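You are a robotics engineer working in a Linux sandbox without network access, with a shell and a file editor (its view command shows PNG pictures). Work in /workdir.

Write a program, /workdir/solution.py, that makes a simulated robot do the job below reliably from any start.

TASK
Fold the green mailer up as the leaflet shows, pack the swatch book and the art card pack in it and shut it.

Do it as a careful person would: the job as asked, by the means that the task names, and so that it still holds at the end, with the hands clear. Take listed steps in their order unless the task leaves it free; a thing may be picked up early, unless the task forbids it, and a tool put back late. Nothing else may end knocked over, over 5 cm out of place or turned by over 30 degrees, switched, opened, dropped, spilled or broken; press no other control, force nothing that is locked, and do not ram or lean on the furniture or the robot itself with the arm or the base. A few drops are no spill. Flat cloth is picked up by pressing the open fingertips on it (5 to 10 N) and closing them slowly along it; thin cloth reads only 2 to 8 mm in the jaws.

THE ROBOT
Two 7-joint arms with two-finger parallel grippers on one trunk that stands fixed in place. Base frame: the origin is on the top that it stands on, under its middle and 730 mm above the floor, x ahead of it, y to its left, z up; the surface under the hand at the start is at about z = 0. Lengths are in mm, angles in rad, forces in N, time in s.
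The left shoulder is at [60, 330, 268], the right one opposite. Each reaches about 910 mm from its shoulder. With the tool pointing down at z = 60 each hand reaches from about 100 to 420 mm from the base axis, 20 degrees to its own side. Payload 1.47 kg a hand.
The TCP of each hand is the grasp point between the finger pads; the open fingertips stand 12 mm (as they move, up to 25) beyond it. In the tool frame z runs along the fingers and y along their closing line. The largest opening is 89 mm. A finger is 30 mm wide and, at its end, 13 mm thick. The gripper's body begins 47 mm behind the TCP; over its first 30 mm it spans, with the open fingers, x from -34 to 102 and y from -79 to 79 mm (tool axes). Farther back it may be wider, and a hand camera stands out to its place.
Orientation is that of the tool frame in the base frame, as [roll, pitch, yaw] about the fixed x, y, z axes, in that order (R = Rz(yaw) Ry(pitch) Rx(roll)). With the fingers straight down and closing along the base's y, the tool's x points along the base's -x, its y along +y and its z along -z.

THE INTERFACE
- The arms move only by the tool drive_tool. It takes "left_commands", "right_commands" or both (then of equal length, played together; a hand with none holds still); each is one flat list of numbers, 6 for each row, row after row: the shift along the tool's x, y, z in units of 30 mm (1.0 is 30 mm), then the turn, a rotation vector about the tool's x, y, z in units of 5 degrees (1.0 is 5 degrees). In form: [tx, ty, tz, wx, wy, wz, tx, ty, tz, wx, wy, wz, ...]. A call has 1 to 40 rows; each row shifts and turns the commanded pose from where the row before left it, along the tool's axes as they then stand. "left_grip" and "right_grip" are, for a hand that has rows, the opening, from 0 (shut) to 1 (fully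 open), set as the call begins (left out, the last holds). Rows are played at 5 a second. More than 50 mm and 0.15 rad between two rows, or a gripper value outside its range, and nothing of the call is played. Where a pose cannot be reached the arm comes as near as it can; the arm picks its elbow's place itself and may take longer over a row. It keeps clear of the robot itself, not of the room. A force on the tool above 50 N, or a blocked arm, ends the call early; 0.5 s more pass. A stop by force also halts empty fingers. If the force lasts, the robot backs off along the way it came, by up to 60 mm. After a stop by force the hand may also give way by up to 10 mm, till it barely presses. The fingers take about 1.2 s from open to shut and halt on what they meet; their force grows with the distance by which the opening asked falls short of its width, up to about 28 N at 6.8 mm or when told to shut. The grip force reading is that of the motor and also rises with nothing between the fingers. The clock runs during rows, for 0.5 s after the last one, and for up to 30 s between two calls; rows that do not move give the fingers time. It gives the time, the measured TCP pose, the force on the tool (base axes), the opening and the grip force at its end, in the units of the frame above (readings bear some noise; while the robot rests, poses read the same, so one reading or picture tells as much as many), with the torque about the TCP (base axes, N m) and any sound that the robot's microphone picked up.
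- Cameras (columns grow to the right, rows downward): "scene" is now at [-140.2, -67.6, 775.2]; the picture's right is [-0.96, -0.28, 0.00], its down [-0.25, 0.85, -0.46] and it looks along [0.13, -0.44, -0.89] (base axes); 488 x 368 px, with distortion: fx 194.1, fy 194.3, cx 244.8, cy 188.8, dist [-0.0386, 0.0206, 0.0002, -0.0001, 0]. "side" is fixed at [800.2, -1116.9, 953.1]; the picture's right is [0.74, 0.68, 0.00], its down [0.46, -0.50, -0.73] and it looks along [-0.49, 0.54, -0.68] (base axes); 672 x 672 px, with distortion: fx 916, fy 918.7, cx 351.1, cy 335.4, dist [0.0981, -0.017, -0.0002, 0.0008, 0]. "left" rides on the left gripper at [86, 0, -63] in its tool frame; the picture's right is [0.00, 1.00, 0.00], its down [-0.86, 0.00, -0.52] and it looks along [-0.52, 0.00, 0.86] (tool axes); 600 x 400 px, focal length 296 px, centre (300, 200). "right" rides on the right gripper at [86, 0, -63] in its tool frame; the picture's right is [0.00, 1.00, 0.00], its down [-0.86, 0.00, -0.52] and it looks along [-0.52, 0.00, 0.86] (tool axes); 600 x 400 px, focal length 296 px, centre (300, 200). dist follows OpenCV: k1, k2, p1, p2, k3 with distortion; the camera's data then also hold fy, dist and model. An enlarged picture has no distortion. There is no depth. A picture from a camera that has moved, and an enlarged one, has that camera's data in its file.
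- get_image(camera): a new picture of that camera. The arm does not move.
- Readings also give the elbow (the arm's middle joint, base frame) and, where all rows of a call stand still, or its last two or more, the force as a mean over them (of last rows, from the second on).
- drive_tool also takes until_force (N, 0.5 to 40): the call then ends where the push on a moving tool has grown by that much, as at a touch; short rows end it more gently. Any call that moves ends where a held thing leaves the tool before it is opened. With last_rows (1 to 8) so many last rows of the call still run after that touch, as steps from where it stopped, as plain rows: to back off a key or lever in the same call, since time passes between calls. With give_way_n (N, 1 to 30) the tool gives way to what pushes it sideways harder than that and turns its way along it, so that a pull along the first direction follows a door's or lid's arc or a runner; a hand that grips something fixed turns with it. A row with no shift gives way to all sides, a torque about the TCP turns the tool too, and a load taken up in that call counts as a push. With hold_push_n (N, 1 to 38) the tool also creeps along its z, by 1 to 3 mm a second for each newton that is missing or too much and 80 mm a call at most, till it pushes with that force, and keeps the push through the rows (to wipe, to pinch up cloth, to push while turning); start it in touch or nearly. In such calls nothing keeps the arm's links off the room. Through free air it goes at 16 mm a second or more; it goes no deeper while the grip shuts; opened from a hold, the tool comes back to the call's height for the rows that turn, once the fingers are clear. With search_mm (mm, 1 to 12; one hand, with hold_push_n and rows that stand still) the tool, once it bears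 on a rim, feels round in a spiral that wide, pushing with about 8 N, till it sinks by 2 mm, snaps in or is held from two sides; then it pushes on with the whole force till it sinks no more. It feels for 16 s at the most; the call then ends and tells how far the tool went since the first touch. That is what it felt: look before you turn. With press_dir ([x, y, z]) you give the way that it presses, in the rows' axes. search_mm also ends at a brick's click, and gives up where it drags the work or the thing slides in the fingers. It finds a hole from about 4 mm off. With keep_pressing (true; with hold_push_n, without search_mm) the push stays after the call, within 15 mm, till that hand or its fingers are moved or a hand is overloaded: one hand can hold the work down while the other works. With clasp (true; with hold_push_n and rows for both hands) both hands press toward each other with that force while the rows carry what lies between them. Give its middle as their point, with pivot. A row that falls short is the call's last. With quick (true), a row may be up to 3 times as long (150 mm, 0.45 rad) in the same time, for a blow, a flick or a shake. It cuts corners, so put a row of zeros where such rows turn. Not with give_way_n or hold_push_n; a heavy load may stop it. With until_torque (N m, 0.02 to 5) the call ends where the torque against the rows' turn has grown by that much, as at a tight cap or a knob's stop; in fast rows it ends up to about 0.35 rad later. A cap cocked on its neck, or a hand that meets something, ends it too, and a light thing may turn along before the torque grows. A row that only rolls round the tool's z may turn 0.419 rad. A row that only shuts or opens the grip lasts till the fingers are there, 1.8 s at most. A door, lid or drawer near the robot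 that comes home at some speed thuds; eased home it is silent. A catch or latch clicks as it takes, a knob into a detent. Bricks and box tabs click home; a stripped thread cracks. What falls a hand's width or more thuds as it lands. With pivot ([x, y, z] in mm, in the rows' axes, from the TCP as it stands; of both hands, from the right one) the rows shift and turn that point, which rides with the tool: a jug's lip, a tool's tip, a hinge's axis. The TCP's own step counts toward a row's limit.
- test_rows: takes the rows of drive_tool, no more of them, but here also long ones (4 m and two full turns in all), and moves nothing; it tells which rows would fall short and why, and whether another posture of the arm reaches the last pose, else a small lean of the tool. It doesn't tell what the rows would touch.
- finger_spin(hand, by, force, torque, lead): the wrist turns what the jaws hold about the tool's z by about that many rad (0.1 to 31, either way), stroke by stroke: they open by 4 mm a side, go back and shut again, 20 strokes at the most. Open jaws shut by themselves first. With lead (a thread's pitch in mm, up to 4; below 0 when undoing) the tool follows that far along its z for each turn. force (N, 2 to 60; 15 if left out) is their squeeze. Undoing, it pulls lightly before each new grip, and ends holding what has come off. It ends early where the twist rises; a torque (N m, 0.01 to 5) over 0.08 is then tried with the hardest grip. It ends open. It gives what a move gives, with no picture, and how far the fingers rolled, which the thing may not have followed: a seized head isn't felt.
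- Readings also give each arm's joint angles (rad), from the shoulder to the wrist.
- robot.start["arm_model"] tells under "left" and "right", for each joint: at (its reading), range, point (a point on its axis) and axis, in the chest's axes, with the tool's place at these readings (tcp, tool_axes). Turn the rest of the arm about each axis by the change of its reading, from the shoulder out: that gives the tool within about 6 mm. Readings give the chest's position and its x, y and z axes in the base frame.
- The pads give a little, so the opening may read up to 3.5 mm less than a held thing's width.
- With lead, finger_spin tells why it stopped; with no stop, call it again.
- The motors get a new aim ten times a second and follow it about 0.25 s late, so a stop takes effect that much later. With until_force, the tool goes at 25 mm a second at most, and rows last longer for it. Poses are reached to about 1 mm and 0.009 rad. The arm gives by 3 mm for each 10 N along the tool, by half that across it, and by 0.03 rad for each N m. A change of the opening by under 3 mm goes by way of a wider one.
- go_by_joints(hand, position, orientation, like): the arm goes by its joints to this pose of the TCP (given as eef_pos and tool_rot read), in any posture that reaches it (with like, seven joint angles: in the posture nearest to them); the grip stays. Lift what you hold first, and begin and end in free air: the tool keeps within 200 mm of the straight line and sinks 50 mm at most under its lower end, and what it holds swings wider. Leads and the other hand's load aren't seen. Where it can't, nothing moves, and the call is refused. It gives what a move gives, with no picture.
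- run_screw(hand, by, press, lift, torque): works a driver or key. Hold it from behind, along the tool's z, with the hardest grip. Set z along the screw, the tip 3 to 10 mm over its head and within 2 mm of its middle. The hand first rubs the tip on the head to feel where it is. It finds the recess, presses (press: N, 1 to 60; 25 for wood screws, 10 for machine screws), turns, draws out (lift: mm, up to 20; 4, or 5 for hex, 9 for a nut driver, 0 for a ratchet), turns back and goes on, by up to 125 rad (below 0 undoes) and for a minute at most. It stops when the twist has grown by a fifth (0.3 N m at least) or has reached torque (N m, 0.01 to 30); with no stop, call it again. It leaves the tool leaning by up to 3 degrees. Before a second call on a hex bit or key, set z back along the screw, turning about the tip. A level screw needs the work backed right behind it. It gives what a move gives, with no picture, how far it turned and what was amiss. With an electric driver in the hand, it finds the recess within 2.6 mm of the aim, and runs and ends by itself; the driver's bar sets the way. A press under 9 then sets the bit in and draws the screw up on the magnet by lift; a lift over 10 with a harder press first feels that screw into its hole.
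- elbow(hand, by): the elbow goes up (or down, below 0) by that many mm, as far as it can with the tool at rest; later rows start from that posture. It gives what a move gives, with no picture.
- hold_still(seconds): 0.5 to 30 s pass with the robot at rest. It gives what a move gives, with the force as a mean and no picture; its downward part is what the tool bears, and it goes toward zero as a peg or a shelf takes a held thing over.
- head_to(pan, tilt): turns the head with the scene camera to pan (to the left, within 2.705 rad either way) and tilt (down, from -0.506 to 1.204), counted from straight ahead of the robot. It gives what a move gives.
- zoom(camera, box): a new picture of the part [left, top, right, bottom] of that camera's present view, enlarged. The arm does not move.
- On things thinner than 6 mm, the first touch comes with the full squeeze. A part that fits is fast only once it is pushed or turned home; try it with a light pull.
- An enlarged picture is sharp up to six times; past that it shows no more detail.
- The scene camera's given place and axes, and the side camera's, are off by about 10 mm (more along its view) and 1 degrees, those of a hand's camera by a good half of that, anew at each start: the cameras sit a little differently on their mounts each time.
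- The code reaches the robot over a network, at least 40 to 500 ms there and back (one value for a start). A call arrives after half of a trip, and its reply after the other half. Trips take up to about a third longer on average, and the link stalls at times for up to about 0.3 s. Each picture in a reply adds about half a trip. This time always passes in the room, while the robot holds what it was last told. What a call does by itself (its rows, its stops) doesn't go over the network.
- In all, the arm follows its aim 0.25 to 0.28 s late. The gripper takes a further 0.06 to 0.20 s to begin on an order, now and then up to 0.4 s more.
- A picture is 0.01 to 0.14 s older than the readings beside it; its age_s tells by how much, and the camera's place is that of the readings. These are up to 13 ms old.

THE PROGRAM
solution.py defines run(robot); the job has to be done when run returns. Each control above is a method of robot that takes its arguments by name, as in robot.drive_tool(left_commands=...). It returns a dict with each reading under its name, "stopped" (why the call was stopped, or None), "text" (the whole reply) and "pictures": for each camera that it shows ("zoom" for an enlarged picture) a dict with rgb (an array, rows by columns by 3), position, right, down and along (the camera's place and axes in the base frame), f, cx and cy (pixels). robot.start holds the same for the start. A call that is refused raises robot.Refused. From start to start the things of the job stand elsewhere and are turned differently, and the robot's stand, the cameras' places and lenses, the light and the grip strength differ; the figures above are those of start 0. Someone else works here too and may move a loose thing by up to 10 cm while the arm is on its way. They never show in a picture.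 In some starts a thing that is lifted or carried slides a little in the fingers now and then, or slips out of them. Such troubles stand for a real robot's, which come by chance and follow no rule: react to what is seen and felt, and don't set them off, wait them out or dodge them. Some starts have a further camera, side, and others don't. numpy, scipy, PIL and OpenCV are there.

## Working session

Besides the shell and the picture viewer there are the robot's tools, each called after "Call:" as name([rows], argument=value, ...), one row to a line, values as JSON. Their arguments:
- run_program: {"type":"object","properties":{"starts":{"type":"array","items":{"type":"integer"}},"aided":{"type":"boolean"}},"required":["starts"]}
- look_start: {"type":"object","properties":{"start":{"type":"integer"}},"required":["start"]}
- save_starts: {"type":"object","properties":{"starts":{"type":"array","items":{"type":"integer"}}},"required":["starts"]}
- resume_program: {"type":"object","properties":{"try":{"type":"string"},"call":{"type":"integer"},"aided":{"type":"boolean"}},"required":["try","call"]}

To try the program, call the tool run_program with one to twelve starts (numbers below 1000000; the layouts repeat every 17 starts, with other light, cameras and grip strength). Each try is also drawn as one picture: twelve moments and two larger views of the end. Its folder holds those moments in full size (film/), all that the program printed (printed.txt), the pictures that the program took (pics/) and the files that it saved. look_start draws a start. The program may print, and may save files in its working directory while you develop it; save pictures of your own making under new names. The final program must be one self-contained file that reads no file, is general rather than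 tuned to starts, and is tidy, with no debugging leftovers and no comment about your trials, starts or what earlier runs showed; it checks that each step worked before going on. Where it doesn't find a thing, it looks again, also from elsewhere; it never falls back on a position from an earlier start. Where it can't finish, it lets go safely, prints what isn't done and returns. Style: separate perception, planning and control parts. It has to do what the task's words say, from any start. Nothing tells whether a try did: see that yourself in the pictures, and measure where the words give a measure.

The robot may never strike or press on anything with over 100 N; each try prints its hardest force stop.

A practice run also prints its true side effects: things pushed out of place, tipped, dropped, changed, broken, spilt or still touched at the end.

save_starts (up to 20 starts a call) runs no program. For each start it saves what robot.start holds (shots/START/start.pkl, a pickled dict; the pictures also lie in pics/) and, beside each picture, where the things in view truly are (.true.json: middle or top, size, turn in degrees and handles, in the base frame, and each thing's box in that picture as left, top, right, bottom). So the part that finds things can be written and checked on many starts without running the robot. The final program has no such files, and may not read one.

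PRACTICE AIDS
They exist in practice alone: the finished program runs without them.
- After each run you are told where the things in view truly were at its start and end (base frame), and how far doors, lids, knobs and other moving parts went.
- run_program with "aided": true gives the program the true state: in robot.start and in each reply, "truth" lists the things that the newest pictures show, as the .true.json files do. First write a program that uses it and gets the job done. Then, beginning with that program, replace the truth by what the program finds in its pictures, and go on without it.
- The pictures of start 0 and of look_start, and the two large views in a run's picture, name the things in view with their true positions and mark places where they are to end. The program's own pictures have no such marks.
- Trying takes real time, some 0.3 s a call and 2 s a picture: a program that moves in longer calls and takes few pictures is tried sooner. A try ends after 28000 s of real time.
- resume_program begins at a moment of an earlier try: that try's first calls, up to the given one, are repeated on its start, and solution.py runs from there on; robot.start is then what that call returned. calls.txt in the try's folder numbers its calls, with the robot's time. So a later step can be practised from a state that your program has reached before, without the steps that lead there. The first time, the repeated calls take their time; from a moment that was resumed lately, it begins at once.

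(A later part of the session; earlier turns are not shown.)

```bash
cd /workdir; cat src/50_steps.py src/60_job.py
```

```text
# ======================================================================================
# Control: the steps of the job
# ======================================================================================

class Packer:
    """Each step starts from what is seen, ends with the free hands on their perches, and looks at its result."""

    def __init__(self, robot):
        self.body = Body(robot)
        self.sight = Sight(self.body)
        self.hands = Hands(self.body, self.sight)
        self.side, self.spoilt = 1, []

    @property
    def mailer(self):
        return self.sight.mailer

    def lay(self, strokes, side):
        return laid_out(strokes, self.mailer.frame, side)

    def at(self, tool, side):
        return self.mailer.frame @ mirrored(tool, side)

    def perch_hands(self):
        for arm in sorted(ARM_NAME, key=lambda arm: arm * self.body.tool(arm)[1, 3]):
            if arm != self.hands.holder:
                self.hands.perch(arm)

    def review(self, folds=None, frame=None, drift=6):
        """Perches the free hands and looks, with these folds and this place expected."""
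        self.sight.expect(folds or {}, frame)
        self.perch_hands()
        self.sight.observe(drift)
        if self.hands.holder:
            self.hands.learn_hold(self.mailer.frame)

    def let_go(self):
        """Sets down what is carried, and takes both hands away from the work."""
        body, hands = self.body, self.hands
        for arm in sorted(ARM_NAME, key=lambda arm: arm == hands.holder):
            if ITEM_SIZE[1] - 6 < body.opening(arm) < ITEM_SIZE[1] + 4 and body.read(arm, "finger_force") > 5:
                with suppress(Trouble):
                    body.touch(arm, (20 - body.tool(arm)[2, 3]) * Z, 4)
            if body.tool(arm)[2, 3] < 260:
                hands.withdraw(arm)
        self.perch_hands()

    def recover(self, folds):
        """After trouble: frees both hands and looks at how things stand."""
        self.let_go()
        if self.mailer:
            self.review({fold: self.mailer.folds[fold] for fold in folds}, drift=40)
            self.search()

    def demand(self, fold, low, high=180):
        if not low <= self.mailer.folds[fold] <= high:
            raise Trouble(f"the {fold} panel stands at {self.mailer.folds[fold]:.0f} degrees")

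    # ---- making room -----------------------------------------------------------------

    def views_from(self, arm, tool, places=()):
        """Enlarged pictures of some places and a whole one, taken with the hand at a pose."""
        self.hands.enter(arm, [tool])
        whole = self.body.look(ARM_NAME[arm])
        views = [self.body.zoom(ARM_NAME[arm], np.array(place, float), 170) for place in places] + [whole]
        self.hands.perch(arm)
        return views

    def search(self):
        """Looks for what is missing: from the head and the perches first, then from elsewhere."""
        sight = self.sight
        if not sight.missing:
            return
        self.perch_hands()
        views = sight.table_views()
        sight.find_missing(views)
        first = 1 if self.mailer and self.mailer.centre[1] > 0 else -1
        for k, arm in product((0, 1), (first, -first)):
            if sight.missing:
                tool, place = lookouts(arm)[k]
                views = self.views_from(arm, tool, [place]) + (views if "mailer" in sight.missing else [])
                sight.find_missing(views)
        if sight.missing:
            raise Trouble(f"the {' and the '.join(sorted(sight.missing))} cannot be seen")

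    def make_room(self):
        self.side, moves = plan_parking(self.mailer, self.sight.items)
        for name, spot in moves:
            self.carry_item(name, [spot, spot @ flat_pose(0, 0, 180)], into_box=False)

    def centre_blank(self):
        for _ in range(25):
            if is_at_station(self.mailer):
                return
            arm, way, frame = self.hands.best_way(drag_options(self.mailer.frame, self.sight.item_points()))
            self.hands.approach(arm, way, 0)
            if self.hands.land(arm, way[1]):
                self.body.shift(arm, -2 * Z)
                self.body.shift(arm, (way[2] - way[1])[:3, 3], step=12)
            self.hands.lift_off(arm)
            self.review(frame=frame, drift=40)
        raise Trouble("the blank does not follow the fingers")

    def calibrate(self):
        views = self.sight.mailer_views() + [self.views_from(arm, crosswise_look(arm))[0] for arm in ARM_NAME]
        if not self.sight.calibrate(views, self.mailer):
            raise Trouble("the pictures of the blank do not agree")

    # ---- the long walls --------------------------------------------------------------

    def raise_front_wall(self):
        hands, body = self.hands, self.body
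        self.centre_blank()
        side = arm = 1 if self.mailer.yaw > 90 else -1
        seat, spot = self.at(at_front_edge(7), side), self.at(BASE_PRESS, side)
        hands.enter(-arm, [moved(spot, 60 * Z), spot] + lifted_off(-arm, spot), 0)
        hands.approach(arm, [moved(seat, 70 * Z), seat] + whole_way(self.lay(front_lift(), side)), 0)
        hands.land(arm, seat, 2, depth=2)
        level = (body.tool(arm)[2, 3] - seat[2, 3]) * Z
        hands.press(-arm, spot, 32)
        inward = self.mailer.frame[:3, 1]
        for gap in (-3, -6, -9, -12):
            body.move(arm, moved(self.at(at_front_edge(gap), side), level), 3)
            if -body.force(arm) @ inward > 4:
                break
        else:
            raise Trouble("the finger did not meet the edge of the front wall")
        felt = (body.tool(arm) - self.at(at_front_edge(0), side))[:3, 3] @ inward * inward
        hands.play(arm, laid_out(front_lift(), moved(self.mailer.frame, level + felt), side))
        hands.lift_off(-arm)
        self.review({"front": 76})
        self.demand("front", 62)

    def crease_back_wall(self):
        hands, side = self.hands, self.side
        goal = station(*SWING_STATION, side)
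        hands.take_wall(-side, self.mailer, SWING_GRIP, whole_way(laid_out(base_swing(SWING_GRIP), goal, side)))
        hands.carry(goal, 90)
        self.review({"front": 90}, goal)
        spot = self.at(BACK_PRESS, side)
        up, halfway, down = self.lay(base_swing(mirrored(hands.grip, side)), side)
        hands.enter(side, [moved(spot, 60 * Z), spot] + whole_way(self.lay(off_back_wall(), side)), 0)
        hands.press(side, spot, 20)
        hands.play(-side, [up, halfway])
        hands.play(side, self.lay(off_back_wall(), side))
        hands.play(-side, [down])
        hands.leave_wall()
        self.review({"front": 43, "back": 31}, hands.place @ flat_pose(0, 16, 0), drift=10)
        self.demand("back", 18)

    def stand_walls(self):
        hands, side = self.hands, self.side
        spot = self.at(FLAP_PRESS, side)
        hands.approach(-side, low_approach(-side, spot), 0)
        self.body.move(-side, low_approach(-side, spot)[:3])
        hands.press(-side, spot, 28)
        if self.mailer.folds["back"] < 76:
            easy, hard, out = (self.lay(part, side) for part in back_push(self.mailer.folds))
            hands.enter(side, whole_way(easy + hard + out), 0)
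            hands.play(side, easy)
            for tool in whole_way(hard):
                self.body.move(side, tool, 4)
                if self.body.force(side)[2] > 33:
                    break
            hands.play(side, out)
            self.sight.expect({"back": 85, "lid": 3, sided("back ear", side): 0, sided("back ear", -side): -18})
        strokes = self.lay(front_push(self.mailer.folds["front"]), side)
        hands.enter(side, whole_way(strokes), 0)
        hands.play(side, strokes)
        self.body.move(-side, low_approach(-side, spot)[2::-1])
        self.review({"front": 76}, drift=10)
        self.demand("back", 73)
        self.demand("front", 66)

    # ---- the sides -------------------------------------------------------------------

    def hold_at(self, place, side, wall=88):
        """Has the hand opposite to a side hold the mailer at a station."""
        hands, goal = self.hands, station(*place, side)
        if hands.holder == side:
            self.put_down(MAIN_STATION, side)
        if hands.holder is None:
            rolling = station(*SIDE_STATION, side)
            ahead = [held(frame, angle, mirrored(HOLDING_GRIP, side)) for frame, angle in (
                (goal, wall), (goal, 80), (rolling, 88), (tipped(rolling, side, True), 88), (rolling, 88),
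                (station(*MAIN_STATION, side), 88))]
            hands.take_wall(-side, self.mailer, HOLDING_GRIP, ahead)
        elif apart(hands.place, goal) < 6 and hands.wall == wall:
            return
        hands.carry(goal, wall)
        self.review({"front": wall}, goal)

    def put_down(self, place, side):
        goal = station(*place, side)
        self.hands.carry(goal, 87)
        self.hands.leave_wall()
        self.review({"front": 84}, goal)

    def is_locked(self, side):
        return self.mailer.folds[sided("outer", side)] > 75

    def fold_ears(self, side):
        hands, first = self.hands, not self.is_locked(-side)
        back_ear, front_ear = sided("back ear", side), sided("front ear", side)
        self.hold_at(EAR_STATION, side, 104 if first else 86)
        wall = 80 if first else 84
        back, front = self.lay(back_ear_push(), side), self.lay(front_ear_push(wall), side)
        hands.enter(side, whole_way(back + front), 0)
        hands.play(side, back)
        hands.carry(hands.place, wall)
        hands.play(side, front)
        hands.carry(hands.place, 88)
        self.review({"front": 88, back_ear: 89, front_ear: 89})
        self.demand(back_ear, 72)
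        self.demand(front_ear, 72)

    def raise_flap(self, side):
        hands = self.hands
        self.hold_at(SIDE_STATION, side)
        beside, under, lift = (self.lay(part, side) for part in flap_lift())
        place = hands.place
        hands.enter(side, whole_way(beside + under + lift), 0)
        hands.play(side, beside)
        hands.carry(tipped(place, side, not self.is_locked(-side)))
        hands.play(side, under)
        hands.carry(place)
        hands.play(side, lift)
        self.review({sided("outer", side): 40})
        self.demand(sided("outer", side), 22)

    def roll_side(self, side):
        hands, clicks = self.hands, self.body.clicks
        self.hold_at(SIDE_STATION, side)
        as_left = {sided(name, 1): self.mailer.folds[sided(name, side)] for name in SIDE_PANELS}
        strokes = self.lay(([] if self.is_locked(-side) else back_nudge()) + side_roll(as_left), side)
        rim = self.at(RIM_PRESS, side)
        hands.enter(side, whole_way(strokes) + [rim], strokes[0].opening)
        hands.play(side, strokes)
        hands.land(side, rim)
        hands.bear_down(side, 28, 5)
        self.body.move(side, moved(rim, 60 * Z))
        locked = self.body.clicks >= clicks + 2
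        self.review({sided(name, side): a for name, a in zip(SIDE_PANELS, (90, 88, 92) if locked else (48, 33, 68))})
        self.demand(sided("outer", side), 78)
        if not locked:
            raise Trouble("the tabs did not click into their slots")
        self.sight.settle({sided(name, side): 90 for name in EARS + SIDE_PANELS})

    # ---- the things ------------------------------------------------------------------

    def pick_up(self, name, grasp, later):
        """Looks at the thing again on the way down, and closes the fingers on it."""
        body, sight, arm = self.body, self.sight, grasp.arm
        self.hands.enter(arm, low_approach(arm, grasp.pick(sight.items[name])) + later, PICK_OPENING)
        sight.look_at_item(name, arm)
        body.move(arm, low_approach(arm, grasp.pick(sight.items[name]))[1:3], opening=PICK_OPENING)
        sight.look_at_item(name, arm)
        self.spoilt.append(grasp)
        if body.move(arm, low_approach(arm, grasp.pick(sight.items[name]))[2:], 5, until_force=8):
            raise Trouble(f"a finger met something beside the {name}")
        body.grip(arm, 0)
        if abs(body.opening(arm) - ITEM_SIZE[1]) > 6:
            raise Trouble(f"the fingers did not close on the {name}")

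    def set_down(self, name, grasp, goal):
        """Lowers the held thing till it stands at its goal; if it meets something before, lifts it and looks again."""
        body, arm = self.body, grasp.arm
        height = body.aim[arm][2, 3]
        for _ in range(3):
            put = goal @ self.sight.look_at_held(name, arm, grasp.holding())
            body.move(arm, raised(put, height), 12, loaded=True)
            body.move(arm, moved(put, -4 * Z), 4, loaded=True, until_force=4)
            if body.tool(arm)[2, 3] < put[2, 3] + 9:
                return put
            body.move(arm, raised(put, height), 12, loaded=True)
        raise Trouble(f"the {name} does not go down to its place")

    def carry_item(self, name, goals, into_box):
        body, sight = self.body, self.sight
        grasp, goal = plan_carrying(sight.items[name], goals, into_box, sight.obstacles(name),
                                    self.hands.quality, self.spoilt)
        arm, put = grasp.arm, goal @ grasp.holding()
        self.pick_up(name, grasp, carrying_way(grasp.pick(sight.items[name]), put, into_box)
                     + [put] + way_off(arm, put, into_box))
        self.spoilt.clear()
        if into_box:
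            sight.confirm()
        sight.missing.add(name)
        body.move(arm, carrying_way(body.aim[arm], put, into_box), 20, loaded=True)
        put = self.set_down(name, grasp, goal)
        body.grip(arm, ITEM_SIZE[1] + (5 if into_box else 14))
        sight.items[name] = goal
        sight.missing.remove(name)
        body.move(arm, way_off(arm, put, into_box))
        if not into_box:
            sight.look_at_item(name, arm)
        self.hands.perch(arm)

    def pack(self, name, side):
        sight = self.sight
        if self.hands.holder:
            self.put_down(MAIN_STATION, side)
        if not is_in_box(inv(self.mailer.frame) @ sight.items[name]):
            self.carry_item(name, [place_in_box(self.mailer.frame, side)], into_box=True)
        sight.packed[name] = inv(self.mailer.frame) @ sight.items.pop(name)
        self.review()
        sight.look_in_box(name)

    # ---- the lid ---------------------------------------------------------------------

    def fold_tuck(self, side):
        self.hold_at(LID_STATION, side, 87)
        self.hands.work(side, self.lay(tuck_roll(self.mailer.folds), side))
        self.review({"tuck": 63})
        self.demand("tuck", 50)

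    def fold_wing(self, side):
        self.hold_at(LID_STATION, side, 87)
        self.hands.work(side, self.lay(wing_fold(self.mailer.folds, 18), side))
        self.review({sided("wing", side): 91})
        self.demand(sided("wing", side), 84)

    def shut_lid(self, side):
        if self.hands.holder:
            self.put_down(SHUT_STATION, side)
        self.hands.work(side, self.lay(lid_shutting(self.mailer.folds), side))
        self.review({"back": 90, "lid": 82, "tuck": 90}, drift=15)
        self.demand("lid", 74)

    def press_lid(self, side):
        spot = self.at(LID_PRESS, side)
        self.hands.approach(side, [moved(spot, 60 * Z), spot] + lifted_off(side, spot), 0)
        self.body.move(side, moved(spot, 30 * Z))
        self.body.touch(side, -40 * Z, 5)
        self.hands.bear_down(side, 25, 10)
        self.body.call("hold_still", seconds=5)
        self.body.shift(side, 14 * Z, step=0.7)
        self.hands.lift_off(side, 60)
        self.review({"lid": 88})
        self.demand("lid", 83)

    def steps(self):
        """What each step is for, how it is done, and which folds it may change."""
        yield "find the mailer and the things", self.search, []
        yield "put the things aside", self.make_room, []
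        yield "bring the blank before the robot", self.centre_blank, []
        yield "check the cameras on the blank", self.calibrate, []
        yield "raise the front wall", self.raise_front_wall, ["front"]
        yield "crease the back wall", self.crease_back_wall, ["front", "back"]
        yield "stand the long walls up", self.stand_walls, ["front", "back"]
        side = self.side
        for each in (side, -side):
            ears, flap = ([sided(name, each) for name in names] for names in (EARS, SIDE_PANELS))
            yield f"fold the {ARM_NAME[each]} ears in", partial(self.fold_ears, each), ["front", "back", *ears]
            yield f"raise the {ARM_NAME[each]} side flap", partial(self.raise_flap, each), ["front", *flap]
            yield f"roll the {ARM_NAME[each]} side in", partial(self.roll_side, each), ["front", "back", *flap]
        for name, each in zip(ITEMS, (1, -1)):
            yield f"pack the {name}", partial(self.pack, name, each), []
        yield "fold the tuck flap", partial(self.fold_tuck, side), ["lid", "tuck"]
        for each in (side, -side):
            yield f"fold the {ARM_NAME[each]} wing", partial(self.fold_wing, each), [sided("wing", each)]
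        yield "shut the lid", partial(self.shut_lid, side), ["lid", "tuck"]
        yield "press the lid home", partial(self.press_lid, side), ["lid"]


# ======================================================================================
# The job
# ======================================================================================

TRIES = 6


def attempt(packer, name, action, folds):
    """Tries a step, and again after a fresh look at the folds that it may have changed. Tells whether it worked."""
    for tried in range(TRIES):
        try:
            if tried:
                packer.recover(folds)
            action()
            return True
        except Trouble as trouble:
            print(f"Trying to {name}: {trouble}.")
    return False


def do_job(packer):
    steps = packer.steps()
    for name, action, folds in steps:
        if not attempt(packer, name, action, folds):
            print("Not done:", "; ".join([name] + [step[0] for step in steps]) + ".")
            return
    print("The mailer is folded, packed and shut.")


def run(robot):
    packer = Packer(robot)
    try:
        do_job(packer)
    finally:
        with suppress(Trouble):
            packer.let_go()
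```

```bash
cd /workdir; cat src/40_body.py src/44_hands.py
```

```text
# ======================================================================================
# Control: the robot's body
# ======================================================================================

HEAD_TILT = 1.1


class Body:
    """The robot's controls in terms of poses, and its cameras in terms of views."""

    def __init__(self, robot):
        self.robot, self.reading = robot, robot.start
        self.aim = {arm: self.tool(arm) for arm in ARM_NAME}
        self.seats = Seats()
        self.last_look, self.head_pan = {}, None
        self.clicks = 0

    def call(self, control, **arguments):
        try:
            reply = getattr(self.robot, control)(**arguments)
        except self.robot.Refused as refusal:
            raise Trouble(f"{control} was refused: {refusal}") from None
        if "left_eef_pos" in reply:
            self.reading = reply
        self.clicks += sum(line.count("click") for line in reply["text"].splitlines() if line.startswith("heard"))
        return reply

    def read(self, arm, name):
        return np.array(self.reading[f"{ARM_NAME[arm]}_{name}"], float)

    def tool(self, arm):
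        return pose(Rotation.from_euler("xyz", self.read(arm, "tool_rot")).as_matrix(), self.read(arm, "eef_pos"))

    def joints(self, arm):
        return self.read(arm, "joint angles")

    def force(self, arm):
        return self.read(arm, "ft_force")

    def opening(self, arm):
        return float(np.clip(self.read(arm, "width"), 0, FULL_OPENING))

    def rows(self, poses):
        steps = [difference(a, b) for a, b in zip(poses, poses[1:])]
        return [float(n) for a, (shift, spin) in zip(poses, steps)
                for n in (*(shift @ a[:3, :3] / 30), *(np.degrees(spin) / 5))]

    def move(self, arm, way, step=30, opening=None, rest=0, loaded=False, **options):
        """Drives along a way, then rests for some rows. Tells whether a touch that was asked for ended it.

        A pose out of reach is passed over. A load that leaves the fingers ends the move if `loaded`."""
        way = [way] if isinstance(way, np.ndarray) else list(way)
        name = ARM_NAME[arm]
        if opening is not None:
            options[f"{name}_grip"] = float(np.clip(opening / FULL_OPENING, 0, 1))
        ahead = subdivided([self.aim[arm]] + way, step, 0.12)[1:] + way[-1:] * rest
        whole, first_joints, hindered = [self.aim[arm]] + way, self.joints(arm), False
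        for _ in range(6 + len(ahead) // 40):
            part, ahead = ahead[:40], ahead[40:]
            reply = self.call("drive_tool", **{f"{name}_commands": self.rows([self.aim[arm]] + part)}, **options)
            stopped = reply["stopped"] or ""
            if stopped or "short" in reply["text"]:
                done = self.resume_from_stop(arm, part, bool(stopped))
                if "as was asked" in stopped:
                    return True
                if stopped and (loaded or "left the tool" not in stopped):
                    self.give_up(arm, stopped)
                hindered = not stopped or hindered
                ahead = part[done + (not stopped):] + ahead
                if ahead:
                    ahead[:1] = subdivided([self.aim[arm], ahead[0]], step, 0.12)[1:]
                elif apart(self.aim[arm], way[-1]) > 10:
                    raise Trouble(f"the {name} hand fell short")
            else:
                self.aim[arm] = part[-1]
            if not ahead:
                if hindered and np.abs(track(arm, first_joints[None], whole)[0][-1] - self.joints(arm)).max() > 0.8:
                    self.raise_elbow(arm)
                return False
        raise Trouble(f"the {name} hand was stopped again and again")

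    def raise_elbow(self, arm):
        """Brings the elbow back up from where the arm has swung it to get round something."""
        with suppress(Trouble):
            self.call("elbow", hand=ARM_NAME[arm], by=200)

    def give_up(self, arm, stopped):
        if "arm on something" in stopped:
            self.raise_elbow(arm)
        raise Trouble(stopped.split(";")[0])

    def resume_from_stop(self, arm, part, both):
        """After a stop the commanded pose is the measured one. Tells which row had been reached."""
        for each in ARM_NAME if both else [arm]:
            self.aim[each] = self.tool(each)
        return int(np.argmin([apart(self.aim[arm], row) for row in part]))

    def shift(self, arm, by, **options):
        return self.move(arm, moved(self.aim[arm], by), **options)

    def touch(self, arm, by, force):
        return self.shift(arm, by, step=3, until_force=force)

    def grip(self, arm, opening):
        rest = 2 + int(abs(self.opening(arm) - opening) / 14)
        self.move(arm, self.aim[arm], opening=opening, rest=rest)

    def swing(self, arm, target, joints):
        """Goes to a pose by the joints. Tells whether the arm found a way."""
        try:
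            reply = self.call("go_by_joints", hand=ARM_NAME[arm], position=target[:3, 3].tolist(), like=joints.tolist(),
                              orientation=Rotation.from_matrix(target[:3, :3]).as_euler("xyz").tolist())
        except Trouble:
            return False
        self.aim[arm] = self.tool(arm) if reply["stopped"] else target
        if reply["stopped"]:
            self.give_up(arm, reply["stopped"])
        return True

    def balls(self, arm):
        return all_balls(arm, self.joints(arm), self.opening(arm))

    def view(self, camera, picture):
        centres, radii, blocks = [], [], []
        for arm in ARM_NAME:
            arm_centres, arm_radii = arm_balls(arm, self.joints(arm)[None])
            shown = len(arm_radii) - 6 * (camera == ARM_NAME[arm])
            centres += list(arm_centres[0, :shown])
            radii += list(arm_radii[:shown])
            blocks += [apply(self.tool(arm), block_corners(block + np.tile([-2, 2], 3)))
                       for block in hand_blocks(self.opening(arm))]
        for a, b, radius in MAST + [column(1), column(-1)]:
            line = np.linspace(a, b, int(1.5 * norm(b - a) / radius) + 2)
            centres += list(line)
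            radii += [radius] * len(line)
        return View(camera, picture, self.seats, (centres, radii), blocks)

    def carrier(self, camera):
        """The pose of what a camera rides on, the head aside."""
        return next((self.tool(arm) for arm, name in ARM_NAME.items() if name == camera), np.eye(4))

    def look(self, camera):
        view = self.view(camera, self.call("get_image", camera=camera)["pictures"][camera])
        self.last_look[camera] = view, self.carrier(camera)
        return view

    def turn_head(self, pan):
        if pan != self.head_pan:
            self.call("head_to", pan=pan, tilt=HEAD_TILT)
            self.head_pan = pan
            self.last_look.pop("scene", None)

    def zoom(self, camera, point, radius):
        """An enlarged picture of the space round a point."""
        if camera not in self.last_look:
            self.look(camera)
        whole, carrier = self.last_look[camera]
        point = apply(carrier @ inv(self.carrier(camera)), point)
        size = np.array(whole.shape[::-1])
        half = np.minimum(size / size[1] * whole.focal * radius / max(whole.local(point)[2], 1), size / 2)
        middle = np.clip(whole.project(point), half, size - half)
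        box = [int(n) for n in (*(middle - half), *(middle + half))]
        return self.view(camera, self.call("zoom", camera=camera, box=box)["pictures"]["zoom"])


# ======================================================================================
# Control: the hands
# ======================================================================================

class Hands:
    """Takes the hands to their work and back, and presses and holds with them."""

    def __init__(self, body, sight):
        self.body, self.sight = body, sight
        self.holder, self.grip, self.place, self.wall = None, None, None, None

    def room(self, arm, way):
        """There is room to the side where the arm stands already or where its work lies."""
        centres, radii = self.body.balls(arm)
        farthest = max(abs(tool[1, 3]) for tool in way)
        width = max(465, (np.abs(centres[:, 1]) + radii).max() + 15, farthest + 150 if farthest > 370 else 0)
        joints = stand_back(-arm)[-1][1] if self.is_crossing(arm, way) else self.body.joints(-arm)
        other_centres, other_radii = all_balls(-arm, joints, self.body.opening(-arm))
        other_centres, other_radii = np.vstack([shoulder(-arm), other_centres]), np.append(0, other_radii)
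        other_radii[:2] = SHOULDER_BERTH
        return Room(other_centres, other_radii, self.sight.obstacles(), width, self.body.opening(arm))

    def is_crossing(self, arm, way):
        """Whether the other arm is perched and will have to stand back for this way."""
        return min(arm * tool[1, 3] for tool in way) < -90 and self.is_at(-arm, perch(-arm))

    def transfer(self, arm, way, barred=()):
        height = max(130, way[0][2, 3] + 15) if len(way) > 1 else 0
        return plan_transfer(arm, self.body.joints(arm), self.body.aim[arm], way, self.room(arm, way), height, barred)

    def quality(self, arm, way, to_beat):
        """The margin on a way and, unless that is too small already, on getting there."""
        margin = min(way_quality(arm, way, self.room(arm, way)), AMPLE)
        return min(margin, self.transfer(arm, way).margin + 12) if margin > max(to_beat, -30) else margin

    def best_way(self, options):
        """Of options that begin with arm and way, the first that leaves enough room, or else the roomiest."""
        best = (-np.inf, None)
        for rank, option in enumerate(options):
            quality = self.quality(*option[:2], best[0] + 3)
            if quality > best[0] + 3:
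                best = (quality, option)
            if best[0] > AMPLE - 12 - 0.1 * rank:
                break
        if best[0] < -10:
            raise Trouble("neither hand has room")
        return best[1]

    def enter(self, arm, way, opening=None):
        """Goes to the first pose of a way, in a posture that suits the whole of it."""
        body, barred = self.body, []
        if self.is_at(arm, stand_back(arm)[-1][0]):
            body.swing(arm, *stand_back(arm)[0])
        for _ in range(5):
            if self.is_crossing(arm, way) or barred and self.is_at(-arm, perch(-arm)):
                for stage in stand_back(-arm):
                    body.swing(-arm, *stage)
            transfer = self.transfer(arm, way, barred)
            if transfer.margin < 0 and len(way) > 1 and not self.is_at(arm, perch(arm)):
                self.perch(arm)
            elif transfer.margin < -28:
                break
            elif self.make_transfer(arm, transfer, opening):
                return
            else:
                barred.append(transfer.entry[0])
        raise Trouble(f"the {ARM_NAME[arm]} arm has no clear way")

    def approach(self, arm, way, opening=None):
        """Enters a way that leads to the mailer, and makes sure that the mailer is still there."""
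        self.enter(arm, way, opening)
        if not self.holder:
            self.sight.confirm()

    def make_transfer(self, arm, transfer, opening):
        """Tells whether the arm found its way."""
        if transfer.exit:
            self.body.move(arm, transfer.exit)
        if not self.body.swing(arm, transfer.entry[0], transfer.joints):
            return False
        if opening is not None or apart(transfer.entry[0], transfer.entry[-1]) > 1:
            self.body.move(arm, transfer.entry[1:], opening=opening)
        return True

    def is_at(self, arm, tool):
        return apart(self.body.aim[arm], tool) < 10

    def perch(self, arm):
        if not self.is_at(arm, perch(arm)):
            self.enter(arm, [perch(arm)])

    def play(self, arm, strokes):
        for stroke in strokes:
            self.body.move(arm, stroke.way, stroke.step, stroke.opening, stroke.rest)

    def work(self, arm, strokes):
        self.approach(arm, whole_way(strokes), strokes[0].opening)
        self.play(arm, strokes)

    def land(self, arm, tool, force=3, depth=10):
        """Lowers shut fingers onto what should be at a pose. Tells whether they met something."""
        self.body.move(arm, moved(tool, 12 * Z), opening=0, rest=2 + int(self.body.opening(arm) / 14))
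        return self.body.touch(arm, -(12 + depth) * Z, force)

    def press(self, arm, tool, force):
        """Presses down at a pose without pulling sideways."""
        body = self.body
        if not self.land(arm, tool, 5):
            raise Trouble("there was nothing to press on")
        inward = unit((shoulder(arm) - tool[:3, 3]) * [1, 1, 0])
        body.shift(arm, force * (0.08 * inward - 0.16 * Z), step=4)
        for _ in range(8):
            felt = body.force(arm)
            if felt[2] > 0.85 * force:
                return
            body.shift(arm, [*(0.25 * felt[:2]), -np.clip(0.16 * (force - felt[2]), 1, 2.2)], step=4)
        raise Trouble("what was to be pressed gave way")

    def bear_down(self, arm, force, rounds):
        """Goes down in short steps till the push has reached a force."""
        for _ in range(rounds):
            missing = force - self.body.force(arm)[2]
            if missing < 1:
                return
            self.body.shift(arm, -np.clip(missing / 3.5, 1.5, 4) * Z, step=2)

    def lift_off(self, arm, height=80):
        self.body.move(arm, lifted_off(arm, self.body.tool(arm), height), 20)

    def withdraw(self, arm):
        """Lets go of what the fingers may pinch and backs out along them."""
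        body = self.body
        if arm == self.holder:
            self.holder = None
        if body.opening(arm) > 1.5:
            body.grip(arm, max(44, body.opening(arm) + 10))
        tool = body.tool(arm)
        with suppress(Trouble):
            body.move(arm, [raised(backed(tool, 30), tool[2, 3]), drawn_out(arm, raised(backed(tool, 75), 100), 270)], 12)

    def take_wall(self, arm, mailer, grip, stations):
        """Grips the front wall, in a posture from which the arm can carry the mailer to these places."""
        grip, wall = mirrored(grip, -arm), np.clip(mailer.folds["front"] + 9, 75, 88)
        tool = held(mailer.frame, wall, grip)
        way = over_wall(tool, mailer.frame)[::-1] + [tool]
        self.approach(arm, way + stations, 50)
        self.body.move(arm, way, opening=50)
        self.holder, self.grip, self.place, self.wall = arm, grip, mailer.frame, wall
        self.body.grip(arm, 0)
        self.check_hold()

    def check_hold(self):
        if not CARD / 2 < self.body.opening(self.holder) < 3 * CARD:
            raise Trouble("the front wall is not between the fingers")

    def learn_hold(self, frame):
        """Takes over where the held mailer is seen to be, as it may have slid in the fingers."""
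        self.check_hold()
        self.place, self.grip = frame, inv(held(frame, self.wall, np.eye(4))) @ self.body.aim[self.holder]

    def carry(self, frame, wall=88):
        self.body.move(self.holder, held(frame, wall, self.grip), 15)
        self.place, self.wall = frame, wall
        self.check_hold()

    def leave_wall(self):
        arm, self.holder = self.holder, None
        self.body.grip(arm, 44)
        self.body.move(arm, over_wall(self.body.aim[arm], self.place))
```

```bash
cd /workdir; cat src/30_postures.py src/34_layout.py
```

```text
# ======================================================================================
# Planning: postures and free motion
# ======================================================================================

AMPLE = 30.0
SHOULDER_BERTH = 72.0


@dataclass
class Room:
    """What one arm has to keep clear of, how far to its side there is room, and its own opening."""
    other_centres: np.ndarray
    other_radii: np.ndarray
    things: np.ndarray
    width: float
    opening: float


@dataclass
class Transfer:
    """Rows out of the present place, a move by joints to entry[0], then rows along entry."""
    margin: float
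    exit: list
    joints: np.ndarray
    entry: list


def converge(arm, joints, target, steps):
    """Least joint motion toward a pose, as the arm makes it; also the mm that remain."""
    for _ in range(steps):
        axes, tcp, joint_axes, points = kinematics(arm, joints)
        spin = Rotation.from_matrix(target[:3, :3] @ axes.transpose(0, 2, 1)).as_rotvec()
        error = np.hstack([(target[:3, 3] - tcp) / 1000, spin])[..., None]
        effect = np.concatenate([np.cross(joint_axes, tcp[:, None] - points) / 1000, joint_axes], 2)
        step = (effect @ np.linalg.solve(effect.transpose(0, 2, 1) @ effect + 1e-6 * np.eye(6), error))[..., 0]
        joints = joints + step * np.minimum(1, 0.5 / (np.abs(step).max(1, keepdims=True) + 1e-9))
    return joints, 1000 * norm(error[:, :3, 0], axis=1) + 100 * norm(error[:, 3:, 0], axis=1)


def postures(arm, target):
    """A spread of the postures in which the arm reaches a pose."""
    toward = -arm * np.radians(bearing(target[:3, 3] - 200 * target[:3, 2] - shoulder(arm)))
    seeds = [(toward - swivel, lean, swivel, 2.0, 0, 1.1, roll)
             for swivel, lean, roll in product(np.linspace(-1.5, 1.5, 9), (-0.4, 0.4), (-2.1, 0, 2.1))]
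    joints, left = converge(arm, np.array(seeds), target, 16)
    joints[:, 0::2] = wrap(joints[:, 0::2], 2 * np.pi)
    usable = (left < 1) & (joints > JOINT_LOW + 0.05).all(1) & (joints < JOINT_HIGH - 0.05).all(1)
    joints = joints[usable & (joints[:, 3] < 2.9) & (joints[:, 5] > 0.05)]
    return joints[np.unique(np.round(joints / 0.2), axis=0, return_index=True)[1]]


def track(arm, joints, way):
    """The postures (poses x starts x 7) that rows along a way lead through, and their worst miss."""
    passed, miss = [], np.zeros(len(joints))
    for target in subdivided(way, 35, 0.15):
        joints, left = converge(arm, joints, target, 2)
        passed.append(joints)
        miss = np.maximum(miss, left)
    return np.array(passed), miss


def ball_gap(centres, radii, others, other_radii):
    flat = centres.reshape(-1, 3)
    squared = (flat ** 2).sum(1)[:, None] + (others ** 2).sum(1) - 2 * flat @ others.T
    gaps = (np.sqrt(np.maximum(squared, 0)) - other_radii).min(1)
    return (gaps.reshape(centres.shape[:2]) - radii).min(1)


def capsule_gap(centres, radii, capsules):
    return np.min([(segment_distance(centres, a, b) - radius - radii).min(1) for a, b, radius in capsules], 0)


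def body_margin(centres, radii, room, posts):
    """Margin to the rest of the robot, from which an arm keeps some distance by itself."""
    gap = np.minimum(ball_gap(centres, radii, room.other_centres, room.other_radii), capsule_gap(centres, radii, posts))
    return np.minimum(2 * (gap - 13), capsule_gap(centres, radii, MAST))


def stand_gap(centres, radii, room):
    """Gap to the space round the robot's own patch of table, where a leaflet or a wall may stand."""
    x, y, z = np.moveaxis(centres, -1, 0)
    before = np.minimum(0.8 * (365 + 0.73 * z - x), 590 - x)
    behind = np.minimum(0.8 * (30 + 0.73 * z + x), 300 + x)
    return (np.min([before, behind, room.width - np.abs(y)], 0) - radii).min(1)


def arm_margin(arm, joints, room):
    """By how many mm each posture keeps the arm, without its hand, within bounds."""
    elbow = kinematics(arm, joints)[3][:, 3]
    centres, radii = arm_balls(arm, joints)
    rear_corner = np.hypot(np.maximum(centres[..., 0] + 60, 0), np.maximum(465 - np.abs(centres[..., 1]), 0)) - radii
    folded = norm(centres[:, :2, None] - centres[:, None, 18:], axis=3) - 54 - radii[18:]
    return np.min([
        2 * rear_corner.min(1), 2 * stand_gap(centres, radii, room), elbow[:, 2] - 380,
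        300 * np.minimum(joints - JOINT_LOW, JOINT_HIGH - joints).min(1) - 12, 200 * joints[:, 5],
        300 * (3.06 - joints[:, 3]), 1.5 * (folded.min((1, 2)) - 44),
        body_margin(centres[:, :-2], radii[:-2], room, [column(-arm)])], 0)


def hand_margin(axes, tcp, room):
    """By how many mm the hand clears everything in passing."""
    centres, radii = hand_balls(axes, tcp, room.opening)
    return np.min([body_margin(centres, radii, room, [column(1), column(-1)]), stand_gap(centres, radii, room),
                   (centres[..., 2] - radii).min(1) - 25, ball_gap(centres, radii, room.things, 0)], 0)


def way_margin(arm, joints, way, room):
    """The least arm margin along a way for each starting posture, and the postures at its end."""
    passed, miss = track(arm, joints, way)
    margin = arm_margin(arm, passed.reshape(-1, 7), room).reshape(passed.shape[:2]).min(0)
    return np.where(miss < 12, margin, -1000), passed[-1]


def passing_margin(way, room):
    poses = np.array(subdivided(way, 30, 0.2))
    return hand_margin(poses[:, :3, :3], poses[:, :3, 3], room).min()


def swing_margin(arm, start, ends, room):
    """The least margin of arm and hand on a move by joints from one posture to each of several.

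    A start that is already tight is held against the move less and less as it goes."""
    parts = np.linspace(0, 1, 13)[:, None, None]
    joints = (start + parts * (ends - start)).reshape(-1, 7)
    axes, tcp = kinematics(arm, joints)[:2]
    first, last = tcp[0], kinematics(arm, ends)[1]
    margins = [arm_margin(arm, joints, room) + 10, hand_margin(axes, tcp, room) - 10]
    margins = np.reshape(margins, (2, len(parts), -1))
    margins += np.maximum(AMPLE - margins[:, :1], 0) * np.maximum(1 - 2 * parts[..., 0], 0)
    tcp = tcp.reshape(len(parts), -1, 3)
    astray = 170 - norm(tcp - (first + parts * (last - first)), axis=2)
    sunk = tcp[..., 2] - np.minimum(first[2], last[:, 2]) + 45
    return np.min([*margins, astray, 2 * sunk], 0)[1:].min(0)


def drawn_out(arm, tool, radius):
    """The pose moved away from the arm's own shoulder to at least this radius."""
    out = (tool[:3, 3] - shoulder(arm)) * [1, 1, 0]
    return moved(tool, out * max(0, radius / norm(out) - 1))


def raised(tool, height):
    return moved(tool, Z * max(0, height - tool[2, 3]))


def upright(tool):
    axis = np.cross(tool[:3, 2], -Z)
    angle = np.degrees(np.arctan2(norm(axis), -tool[2, 2]))
    return pose(turn(axis / max(norm(axis), 1e-9), angle) @ tool[:3, :3], tool[:3, 3])


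def lifted_off(arm, tool, height=80):
    """The way up from a press."""
    return [moved(tool, 15 * Z), drawn_out(arm, moved(tool, height * Z), 290)]


def side_ways(arm, tool, height):
    """Short ways from a pose out into free air, the plainest first."""
    over = raised(tool, height)
    wide = drawn_out(arm, over, 320)
    homeward = moved(wide, 0.6 * (np.array([330, 170 * arm, max(height, 200)]) - wide[:3, 3]))
    return [[over], [over, wide], [over, upright(wide)], [over, homeward], [over, upright(homeward)],
            [moved(over, 80 * Z)], [moved(over, 80 * Z), raised(homeward, over[2, 3] + 80)]]


def plan_transfer(arm, joints, tool, way, room, height, barred):
    """The clearest transfer to the start of a way, in a posture that also suits the way itself.

    No move by joints ends near one of the `barred` poses."""
    wary = replace(room, other_radii=room.other_radii + 15)
    best = Transfer(-np.inf, [], joints, [])
    exits = [([], joints, np.inf)]
    for out in side_ways(arm, tool, tool[2, 3] + 40):
        margin, after = way_margin(arm, joints[None], [tool] + out, room)
        exits.append((out, after[0], min(margin[0], passing_margin(out, room)) + 10))
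    for rank, entry in enumerate(side_ways(arm, way[0], height)):
        entry = entry[::-1]
        ends = postures(arm, entry[0])
        limit = passing_margin(entry, room) + 10
        if not len(ends) or limit < best.margin or any(apart(entry[0], each) < 45 for each in barred):
            continue
        own, lasts = way_margin(arm, ends, entry + way, room)
        own = np.minimum(own, min(limit, AMPLE))
        untidy = 2 * np.abs(ends[:, 2]) + 0.1 * np.maximum(290 - arm * kinematics(arm, lasts)[3][:, 3, 1], 0)
        keep = np.argsort(untidy - own)[:14]
        ends, own, untidy = ends[keep], own[keep], untidy[keep]
        for order, (out, start, out_margin) in enumerate(exits):
            if min(own.max(), out_margin) < best.margin:
                continue
            margin = np.minimum(np.minimum(own, out_margin), swing_margin(arm, start, ends, wary))
            cost = untidy + np.abs(ends - start).max(1) + 0.5 * (rank + order)
            k = np.argmax(margin - cost)
            if margin[k] - cost[k] > best.margin:
                best = Transfer(margin[k] - cost[k], out, ends[k], entry + way[:1])
            if best.margin > own[0] - untidy[0] - 6:
                break
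        if best.margin > AMPLE - 12:
            break
    return best


def looking_poses(camera, target):
    """Tool poses that hold the hand camera at a place with a target in its clear view."""
    view = unit(np.subtract(target, camera))
    level = unit(np.cross(Z, view))
    return [placed(axes_from(turn(y, 22) @ view, y), camera, HAND_CAMERA) for y in (-level, level)]


def perch(arm):
    """Where an idle hand waits: high beside the work, with its camera on it."""
    return looking_poses((420, 270 * arm, 410), (220, 0, 40))[1]


def lookouts(arm):
    """Poses from which a hand sees what the shoulder, the mast or the lid hides from the head, with those places."""
    return [(looking_poses((310, 300 * arm, 340), (150, 570 * arm, 0))[1], (130, 610 * arm, 0)),
            (looking_poses((310, 150 * arm, 380), (120, 60 * arm, 0))[1], (110, 90 * arm, 0))]


def crosswise_look(arm):
    """A second pose with the work in view, turned far from the perch, which shows how the camera sits."""
    return pose(hand_axes(240 * arm, 65 * arm, 38), (300, 150 * arm, 265))


def stand_back(arm):
    """Two poses and postures by which an idle arm turns its shoulder away, for the other to reach over."""
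    joints = np.array([[0.3, 0.1, -0.2, 1.3, 0.3, 2.2, 1.1], [1.3, 0.17, -1.32, 1.3, 0.3, 2.2, 1.1]])
    axes, tcp = kinematics(arm, joints)[:2]
    return list(zip(map(pose, axes, tcp), joints))


def way_quality(arm, way, room):
    """The margin that the best posture keeps on a way."""
    starts = postures(arm, way[0])
    if not len(starts):
        return -np.inf
    poses = np.array(subdivided(way, 30, 0.2))
    centres, radii = hand_balls(poses[:, :3, :3], poses[:, :3, 3], room.opening)
    return min(way_margin(arm, starts, way, room)[0].max(), stand_gap(centres, radii, room).min() + 15,
               body_margin(centres, radii, room, [column(1), column(-1)]).min() + 5)


# ======================================================================================
# Planning: where the work is done, and how the things are picked up and put down
# ======================================================================================

MAIN_STATION = (235, 0, 90)
SWING_STATION = (280, -120, 90)
EAR_STATION = (225, 25, 52)
SIDE_STATION = (214, -28, 75)
LID_STATION = (222, -30, 55)
SHUT_STATION = (235, -75, 90)
WORK_CENTRE, WORK_RADIUS = np.array([225.0, 0, 0]), 242
DRAG_SHARE, DRAG_TURN = 0.43, 0.63e-3
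DRAG_SPOTS = (0, 45), (0, 0), (0, -55), (0, 120), (0, 190), (70, 45), (-70, 45), (110, 0), (-110, 0), (160, 0), (-160, 0)
PICK_OPENING = 72.0
LANE, LIFT, BOX_LIFT = 255.0, 30.0, 80.0


def level_gap(points, others):
    return ball_gap(points[None] * [1, 1, 0], 0, others * [1, 1, 0], 0)[0]


def items_gap(frame, other):
    return level_gap(apply(frame, ITEM_POINTS), apply(other, ITEM_POINTS))


def blank_station(frame):
    """Where the flat blank is to lie for its front wall to be raised; it may stay a little askew."""
    return flat_pose(218, 0, 90 + np.clip(wrap(bearing(frame[:3, 0]) - 90), -10, 10))


def misplacement(frame):
    goal = blank_station(frame)
    askew = abs(wrap(bearing(frame[:3, 0]) - bearing(goal[:3, 0])))
    return np.hypot(norm((frame - goal)[:3, 3]), 2.5 * askew) + 1.8 * askew


def is_at_station(blank):
    return norm(blank.centre - blank_station(blank.frame)[:3, 3]) < 9 and abs(blank.yaw - 90) < 22


def dragged(frame, start, stroke):
    """The poses that the blank passes as a fingertip is drawn over it: it follows by a share and turns."""
    frames = [frame]
    for done in (0.25, 0.75):
        middle = apply(frames[-1], BLANK_MIDDLE)
        spin = DRAG_TURN * np.cross(start + done * stroke - middle, stroke / 2)[2]
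        frames.append(moved(turn_about(middle, Z, spin) @ frames[-1], DRAG_SHARE * stroke / 2))
    return frames


def is_on_blank(frame, point):
    x, y, _ = apply(inv(frame), point)
    return any(abs(x) < wide and low < y < high for wide, low, high in ((200, -36, 36), (115, -88, 90), (60, -92, 250)))


def useful_drags(frame):
    """Start, stroke and poses of the drags that bring the blank nearer to its station, the best first."""
    direct = (blank_station(frame) - frame)[:3, 3] / DRAG_SHARE
    lengths = {min(norm(direct), longest) for longest in (100, 160, 230)} | {50, 100, 160}
    drags = []
    for spot, length, angle in product(DRAG_SPOTS, lengths, range(0, 360, 20)):
        stroke = length * heading(bearing(direct) + angle)
        start = apply(frame, (*spot, CARD)) - (1 - DRAG_SHARE) * stroke / 2
        frames = dragged(frame, start, stroke)
        gain = misplacement(frame) - misplacement(frames[-1])
        if gain > 0.5 and all(is_on_blank(at, start + k / 2 * stroke) for k, at in enumerate(frames)):
            drags.append((gain, start, stroke, frames))
    return [drag[1:] for drag in sorted(drags, key=lambda drag: -drag[0])]


def drag_options(frame, things):
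    """Arm, way and the blank's next pose for drags on which the blank keeps clear of things and stands.

    A fingertip that is pushed away from its shoulder digs in, so it is only drawn toward it or round it."""
    def clearance(at):
        points = apply(at, BLANK_POINTS)
        return min(level_gap(points, things) - 15, 398 - points[:, 0].max(), 70 + points[:, 0].min())

    needed = min(0, clearance(frame) - 1)
    for start, stroke, frames in useful_drags(frame):
        line = np.linspace(start, start + stroke, 5) * [1, 1, 0]
        if line[:, 0].max() > 345 or norm(line, axis=1).min() < 110 or min(map(clearance, frames[1:])) < needed:
            continue
        for arm in sorted(ARM_NAME, key=lambda arm: -arm * line[2, 1]):
            reach = norm(line - shoulder(arm) * [1, 1, 0], axis=1)
            away = bearing(line[2] - shoulder(arm))
            is_drawn = np.diff(reach).max() < 0.2 * norm(stroke) / 4
            for camera in (0, 60, -60) if is_drawn and 205 < reach.min() and reach.max() < 680 else ():
                first, last = (pressing(point, away + camera, away, np.interp(reach.min(), (230, 290), (15, 0)))
                               for point in (start, start + stroke))
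                yield arm, [moved(first, 70 * Z), first, last] + lifted_off(arm, last), frames[-1]


def plan_parking(blank, items):
    """The side to start the folding on, and in order the things that have to be moved, each with its spot."""
    seen = np.vstack([blank.points()] + [apply(frame, ITEM_POINTS) for frame in items.values()])
    spots = [flat_pose(LANE, side * y, 0) for side in ARM_NAME
             for y in np.arange(290, np.clip((side * seen[:, 1]).max() - 25, 366, 480), 15)]
    goal, plans = blank_station(blank.frame), []
    low_hands = [station(*SIDE_STATION, side) @ mirrored(whole_way(flap_lift()[0])[-1], side) for side in ARM_NAME]
    for side in ARM_NAME:
        route = [blank.frame, goal] + [station(*place, side) for place in (SWING_STATION, SIDE_STATION)]
        swept = np.vstack([apply(frame, BLANK_POINTS) for frame in subdivided(route, 25, 0.1)])

        def is_clear(frame, lies_there=False):
            points = apply(frame, ITEM_POINTS)
            needed = np.clip(level_gap(points, blank.points()) - 3, 9, 20) if lies_there else 20
            return (level_gap(points, swept) > needed and level_gap(points, WORK_CENTRE[None]) > WORK_RADIUS + 20
                    and all(block_distance(apply(inv(tool), points), hand_blocks(0)).min() > 7 for tool in low_hands))

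        free = [spot for spot in spots if is_clear(spot)]
        choices = {name: [frame] + free if is_clear(frame, True) else free for name, frame in items.items()}
        for first, second in (ITEMS, ITEMS[::-1]):
            for one, other in product(choices[first], choices[second]):
                moves = [(name, spot) for name, spot in ((first, one), (second, other)) if spot is not items[name]]
                if not moves or min(items_gap(one, other), items_gap(one, items[second])) > 21:
                    cost = sum(1000 + norm(spot[:3, 3] - items[name][:3, 3]) + 2 * abs(spot[1, 3]) for name, spot in moves)
                    plans.append((cost + side * blank.centre[1], side, moves))
    if not plans:
        raise Trouble("there is no room to put the things aside")
    return min(plans, key=lambda plan: plan[0])[1:]


@dataclass
class Grasp:
    """An arm, the end of the thing that its camera is on, and its lean toward the camera and across."""
    arm: int
    end: float
    lean: float
    across: float

    def holding(self, across=0):
        """The tool's pose in the frame of the thing, which lines up with the pads once it is lifted."""
        axes = turn(Z, self.end) @ turn(X, across) @ hand_axes(0, 0, self.lean)
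        return placed(axes, (0, 0, 9), (0, 0, tip_length(ITEM_SIZE[1])))

    def pick(self, frame):
        return frame @ self.holding(self.across)


def low_approach(arm, tool):
    """The way down to a pose on the table; near the shoulder the arm only reaches it from low outside."""
    outside = drawn_out(arm, tool, 262)
    return [moved(outside, 110 * Z), moved(outside, 38 * Z), moved(tool, LIFT * Z), tool]


def carrying_way(pick, put, into_box):
    """From one place on the table to another: low, and along the lane that runs before the robot."""
    first, last = pick[:3, 3] + LIFT * Z, put[:3, 3] + (BOX_LIFT if into_box else LIFT) * Z
    toward = np.sign(last[1] - first[1])
    corners = [first] + ([np.array([LANE, first[1], first[2]])] if first[0] < LANE - 40 else [])
    if into_box and abs(last[1] - first[1]) > 260:
        corners += [np.array([LANE, last[1] - toward * away, height]) for away, height in ((230, first[2]), (130, last[2]))]
    elif into_box:
        corners = [first] + [np.array([*corner[:2], last[2]]) for corner in corners]
    corners.append(last)
    travelled = np.cumsum([0] + [norm(b - a) for a, b in zip(corners, corners[1:])])
    spin = difference(pick, put)[1] / max(travelled[-1], 1e-6)
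    return [pose(pick[:3, :3] @ Rotation.from_rotvec(spin * done).as_matrix(), corner)
            for done, corner in zip(travelled, corners)]


def way_off(arm, put, in_box):
    return [moved(put, 14 * Z), moved(put, 100 * Z)] if in_box else low_approach(arm, put)[2::-1]


def place_in_box(frame, side):
    return frame @ pose(turn(Z, -90), (34 * side, 3.5, CARD))


def is_in_box(frame):
    """Whether a thing at this pose in the mailer's frame is within the walls."""
    x, y, _ = apply(frame, ITEM_POINTS).T
    return np.abs(x).max() < 80 and np.abs(y).max() < HALF_DEPTH + 3


def grasps(leans):
    options = [Grasp(*option) for option in product(ARM_NAME, (0, 180), leans, (0, 10, -10))]
    return sorted(options, key=lambda grasp: abs(grasp.lean - leans[0]) + 2 * abs(grasp.across))


def plan_carrying(frame, goals, into_box, others, quality_of, spoilt):
    """The grasp on a thing and the goal for it that leave the arm most room; spoilt grasps come last.

    The x axis of a goal is where the hand's camera is to point; either end of the thing may be there."""
    best = (-np.inf, None, None)
    for rank, grasp in enumerate(grasps((8, 0, 16) if into_box else (0, 12, -12, 22))):
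        arm, pick = grasp.arm, grasp.pick(frame)
        if best[0] > AMPLE - 12 - 0.4 * rank:
            break
        if min(block_distance(apply(inv(tool), others), hand_blocks(PICK_OPENING)).min()
               for tool in low_approach(arm, pick)) < 2:
            continue
        for goal in (goal @ flat_pose(0, 0, grasp.end) for goal in goals):
            put = goal @ grasp.holding()
            way = low_approach(arm, pick) + carrying_way(pick, put, into_box) + [put] + way_off(arm, put, into_box)
            handicap = 0.2 * rank + 15 * (grasp in spoilt)
            quality = quality_of(arm, way, best[0] + handicap) - handicap
            if quality > best[0]:
                best = (quality, grasp, goal)
    if best[0] < -25:
        raise Trouble("neither hand can carry it")
    return best[1:]
```

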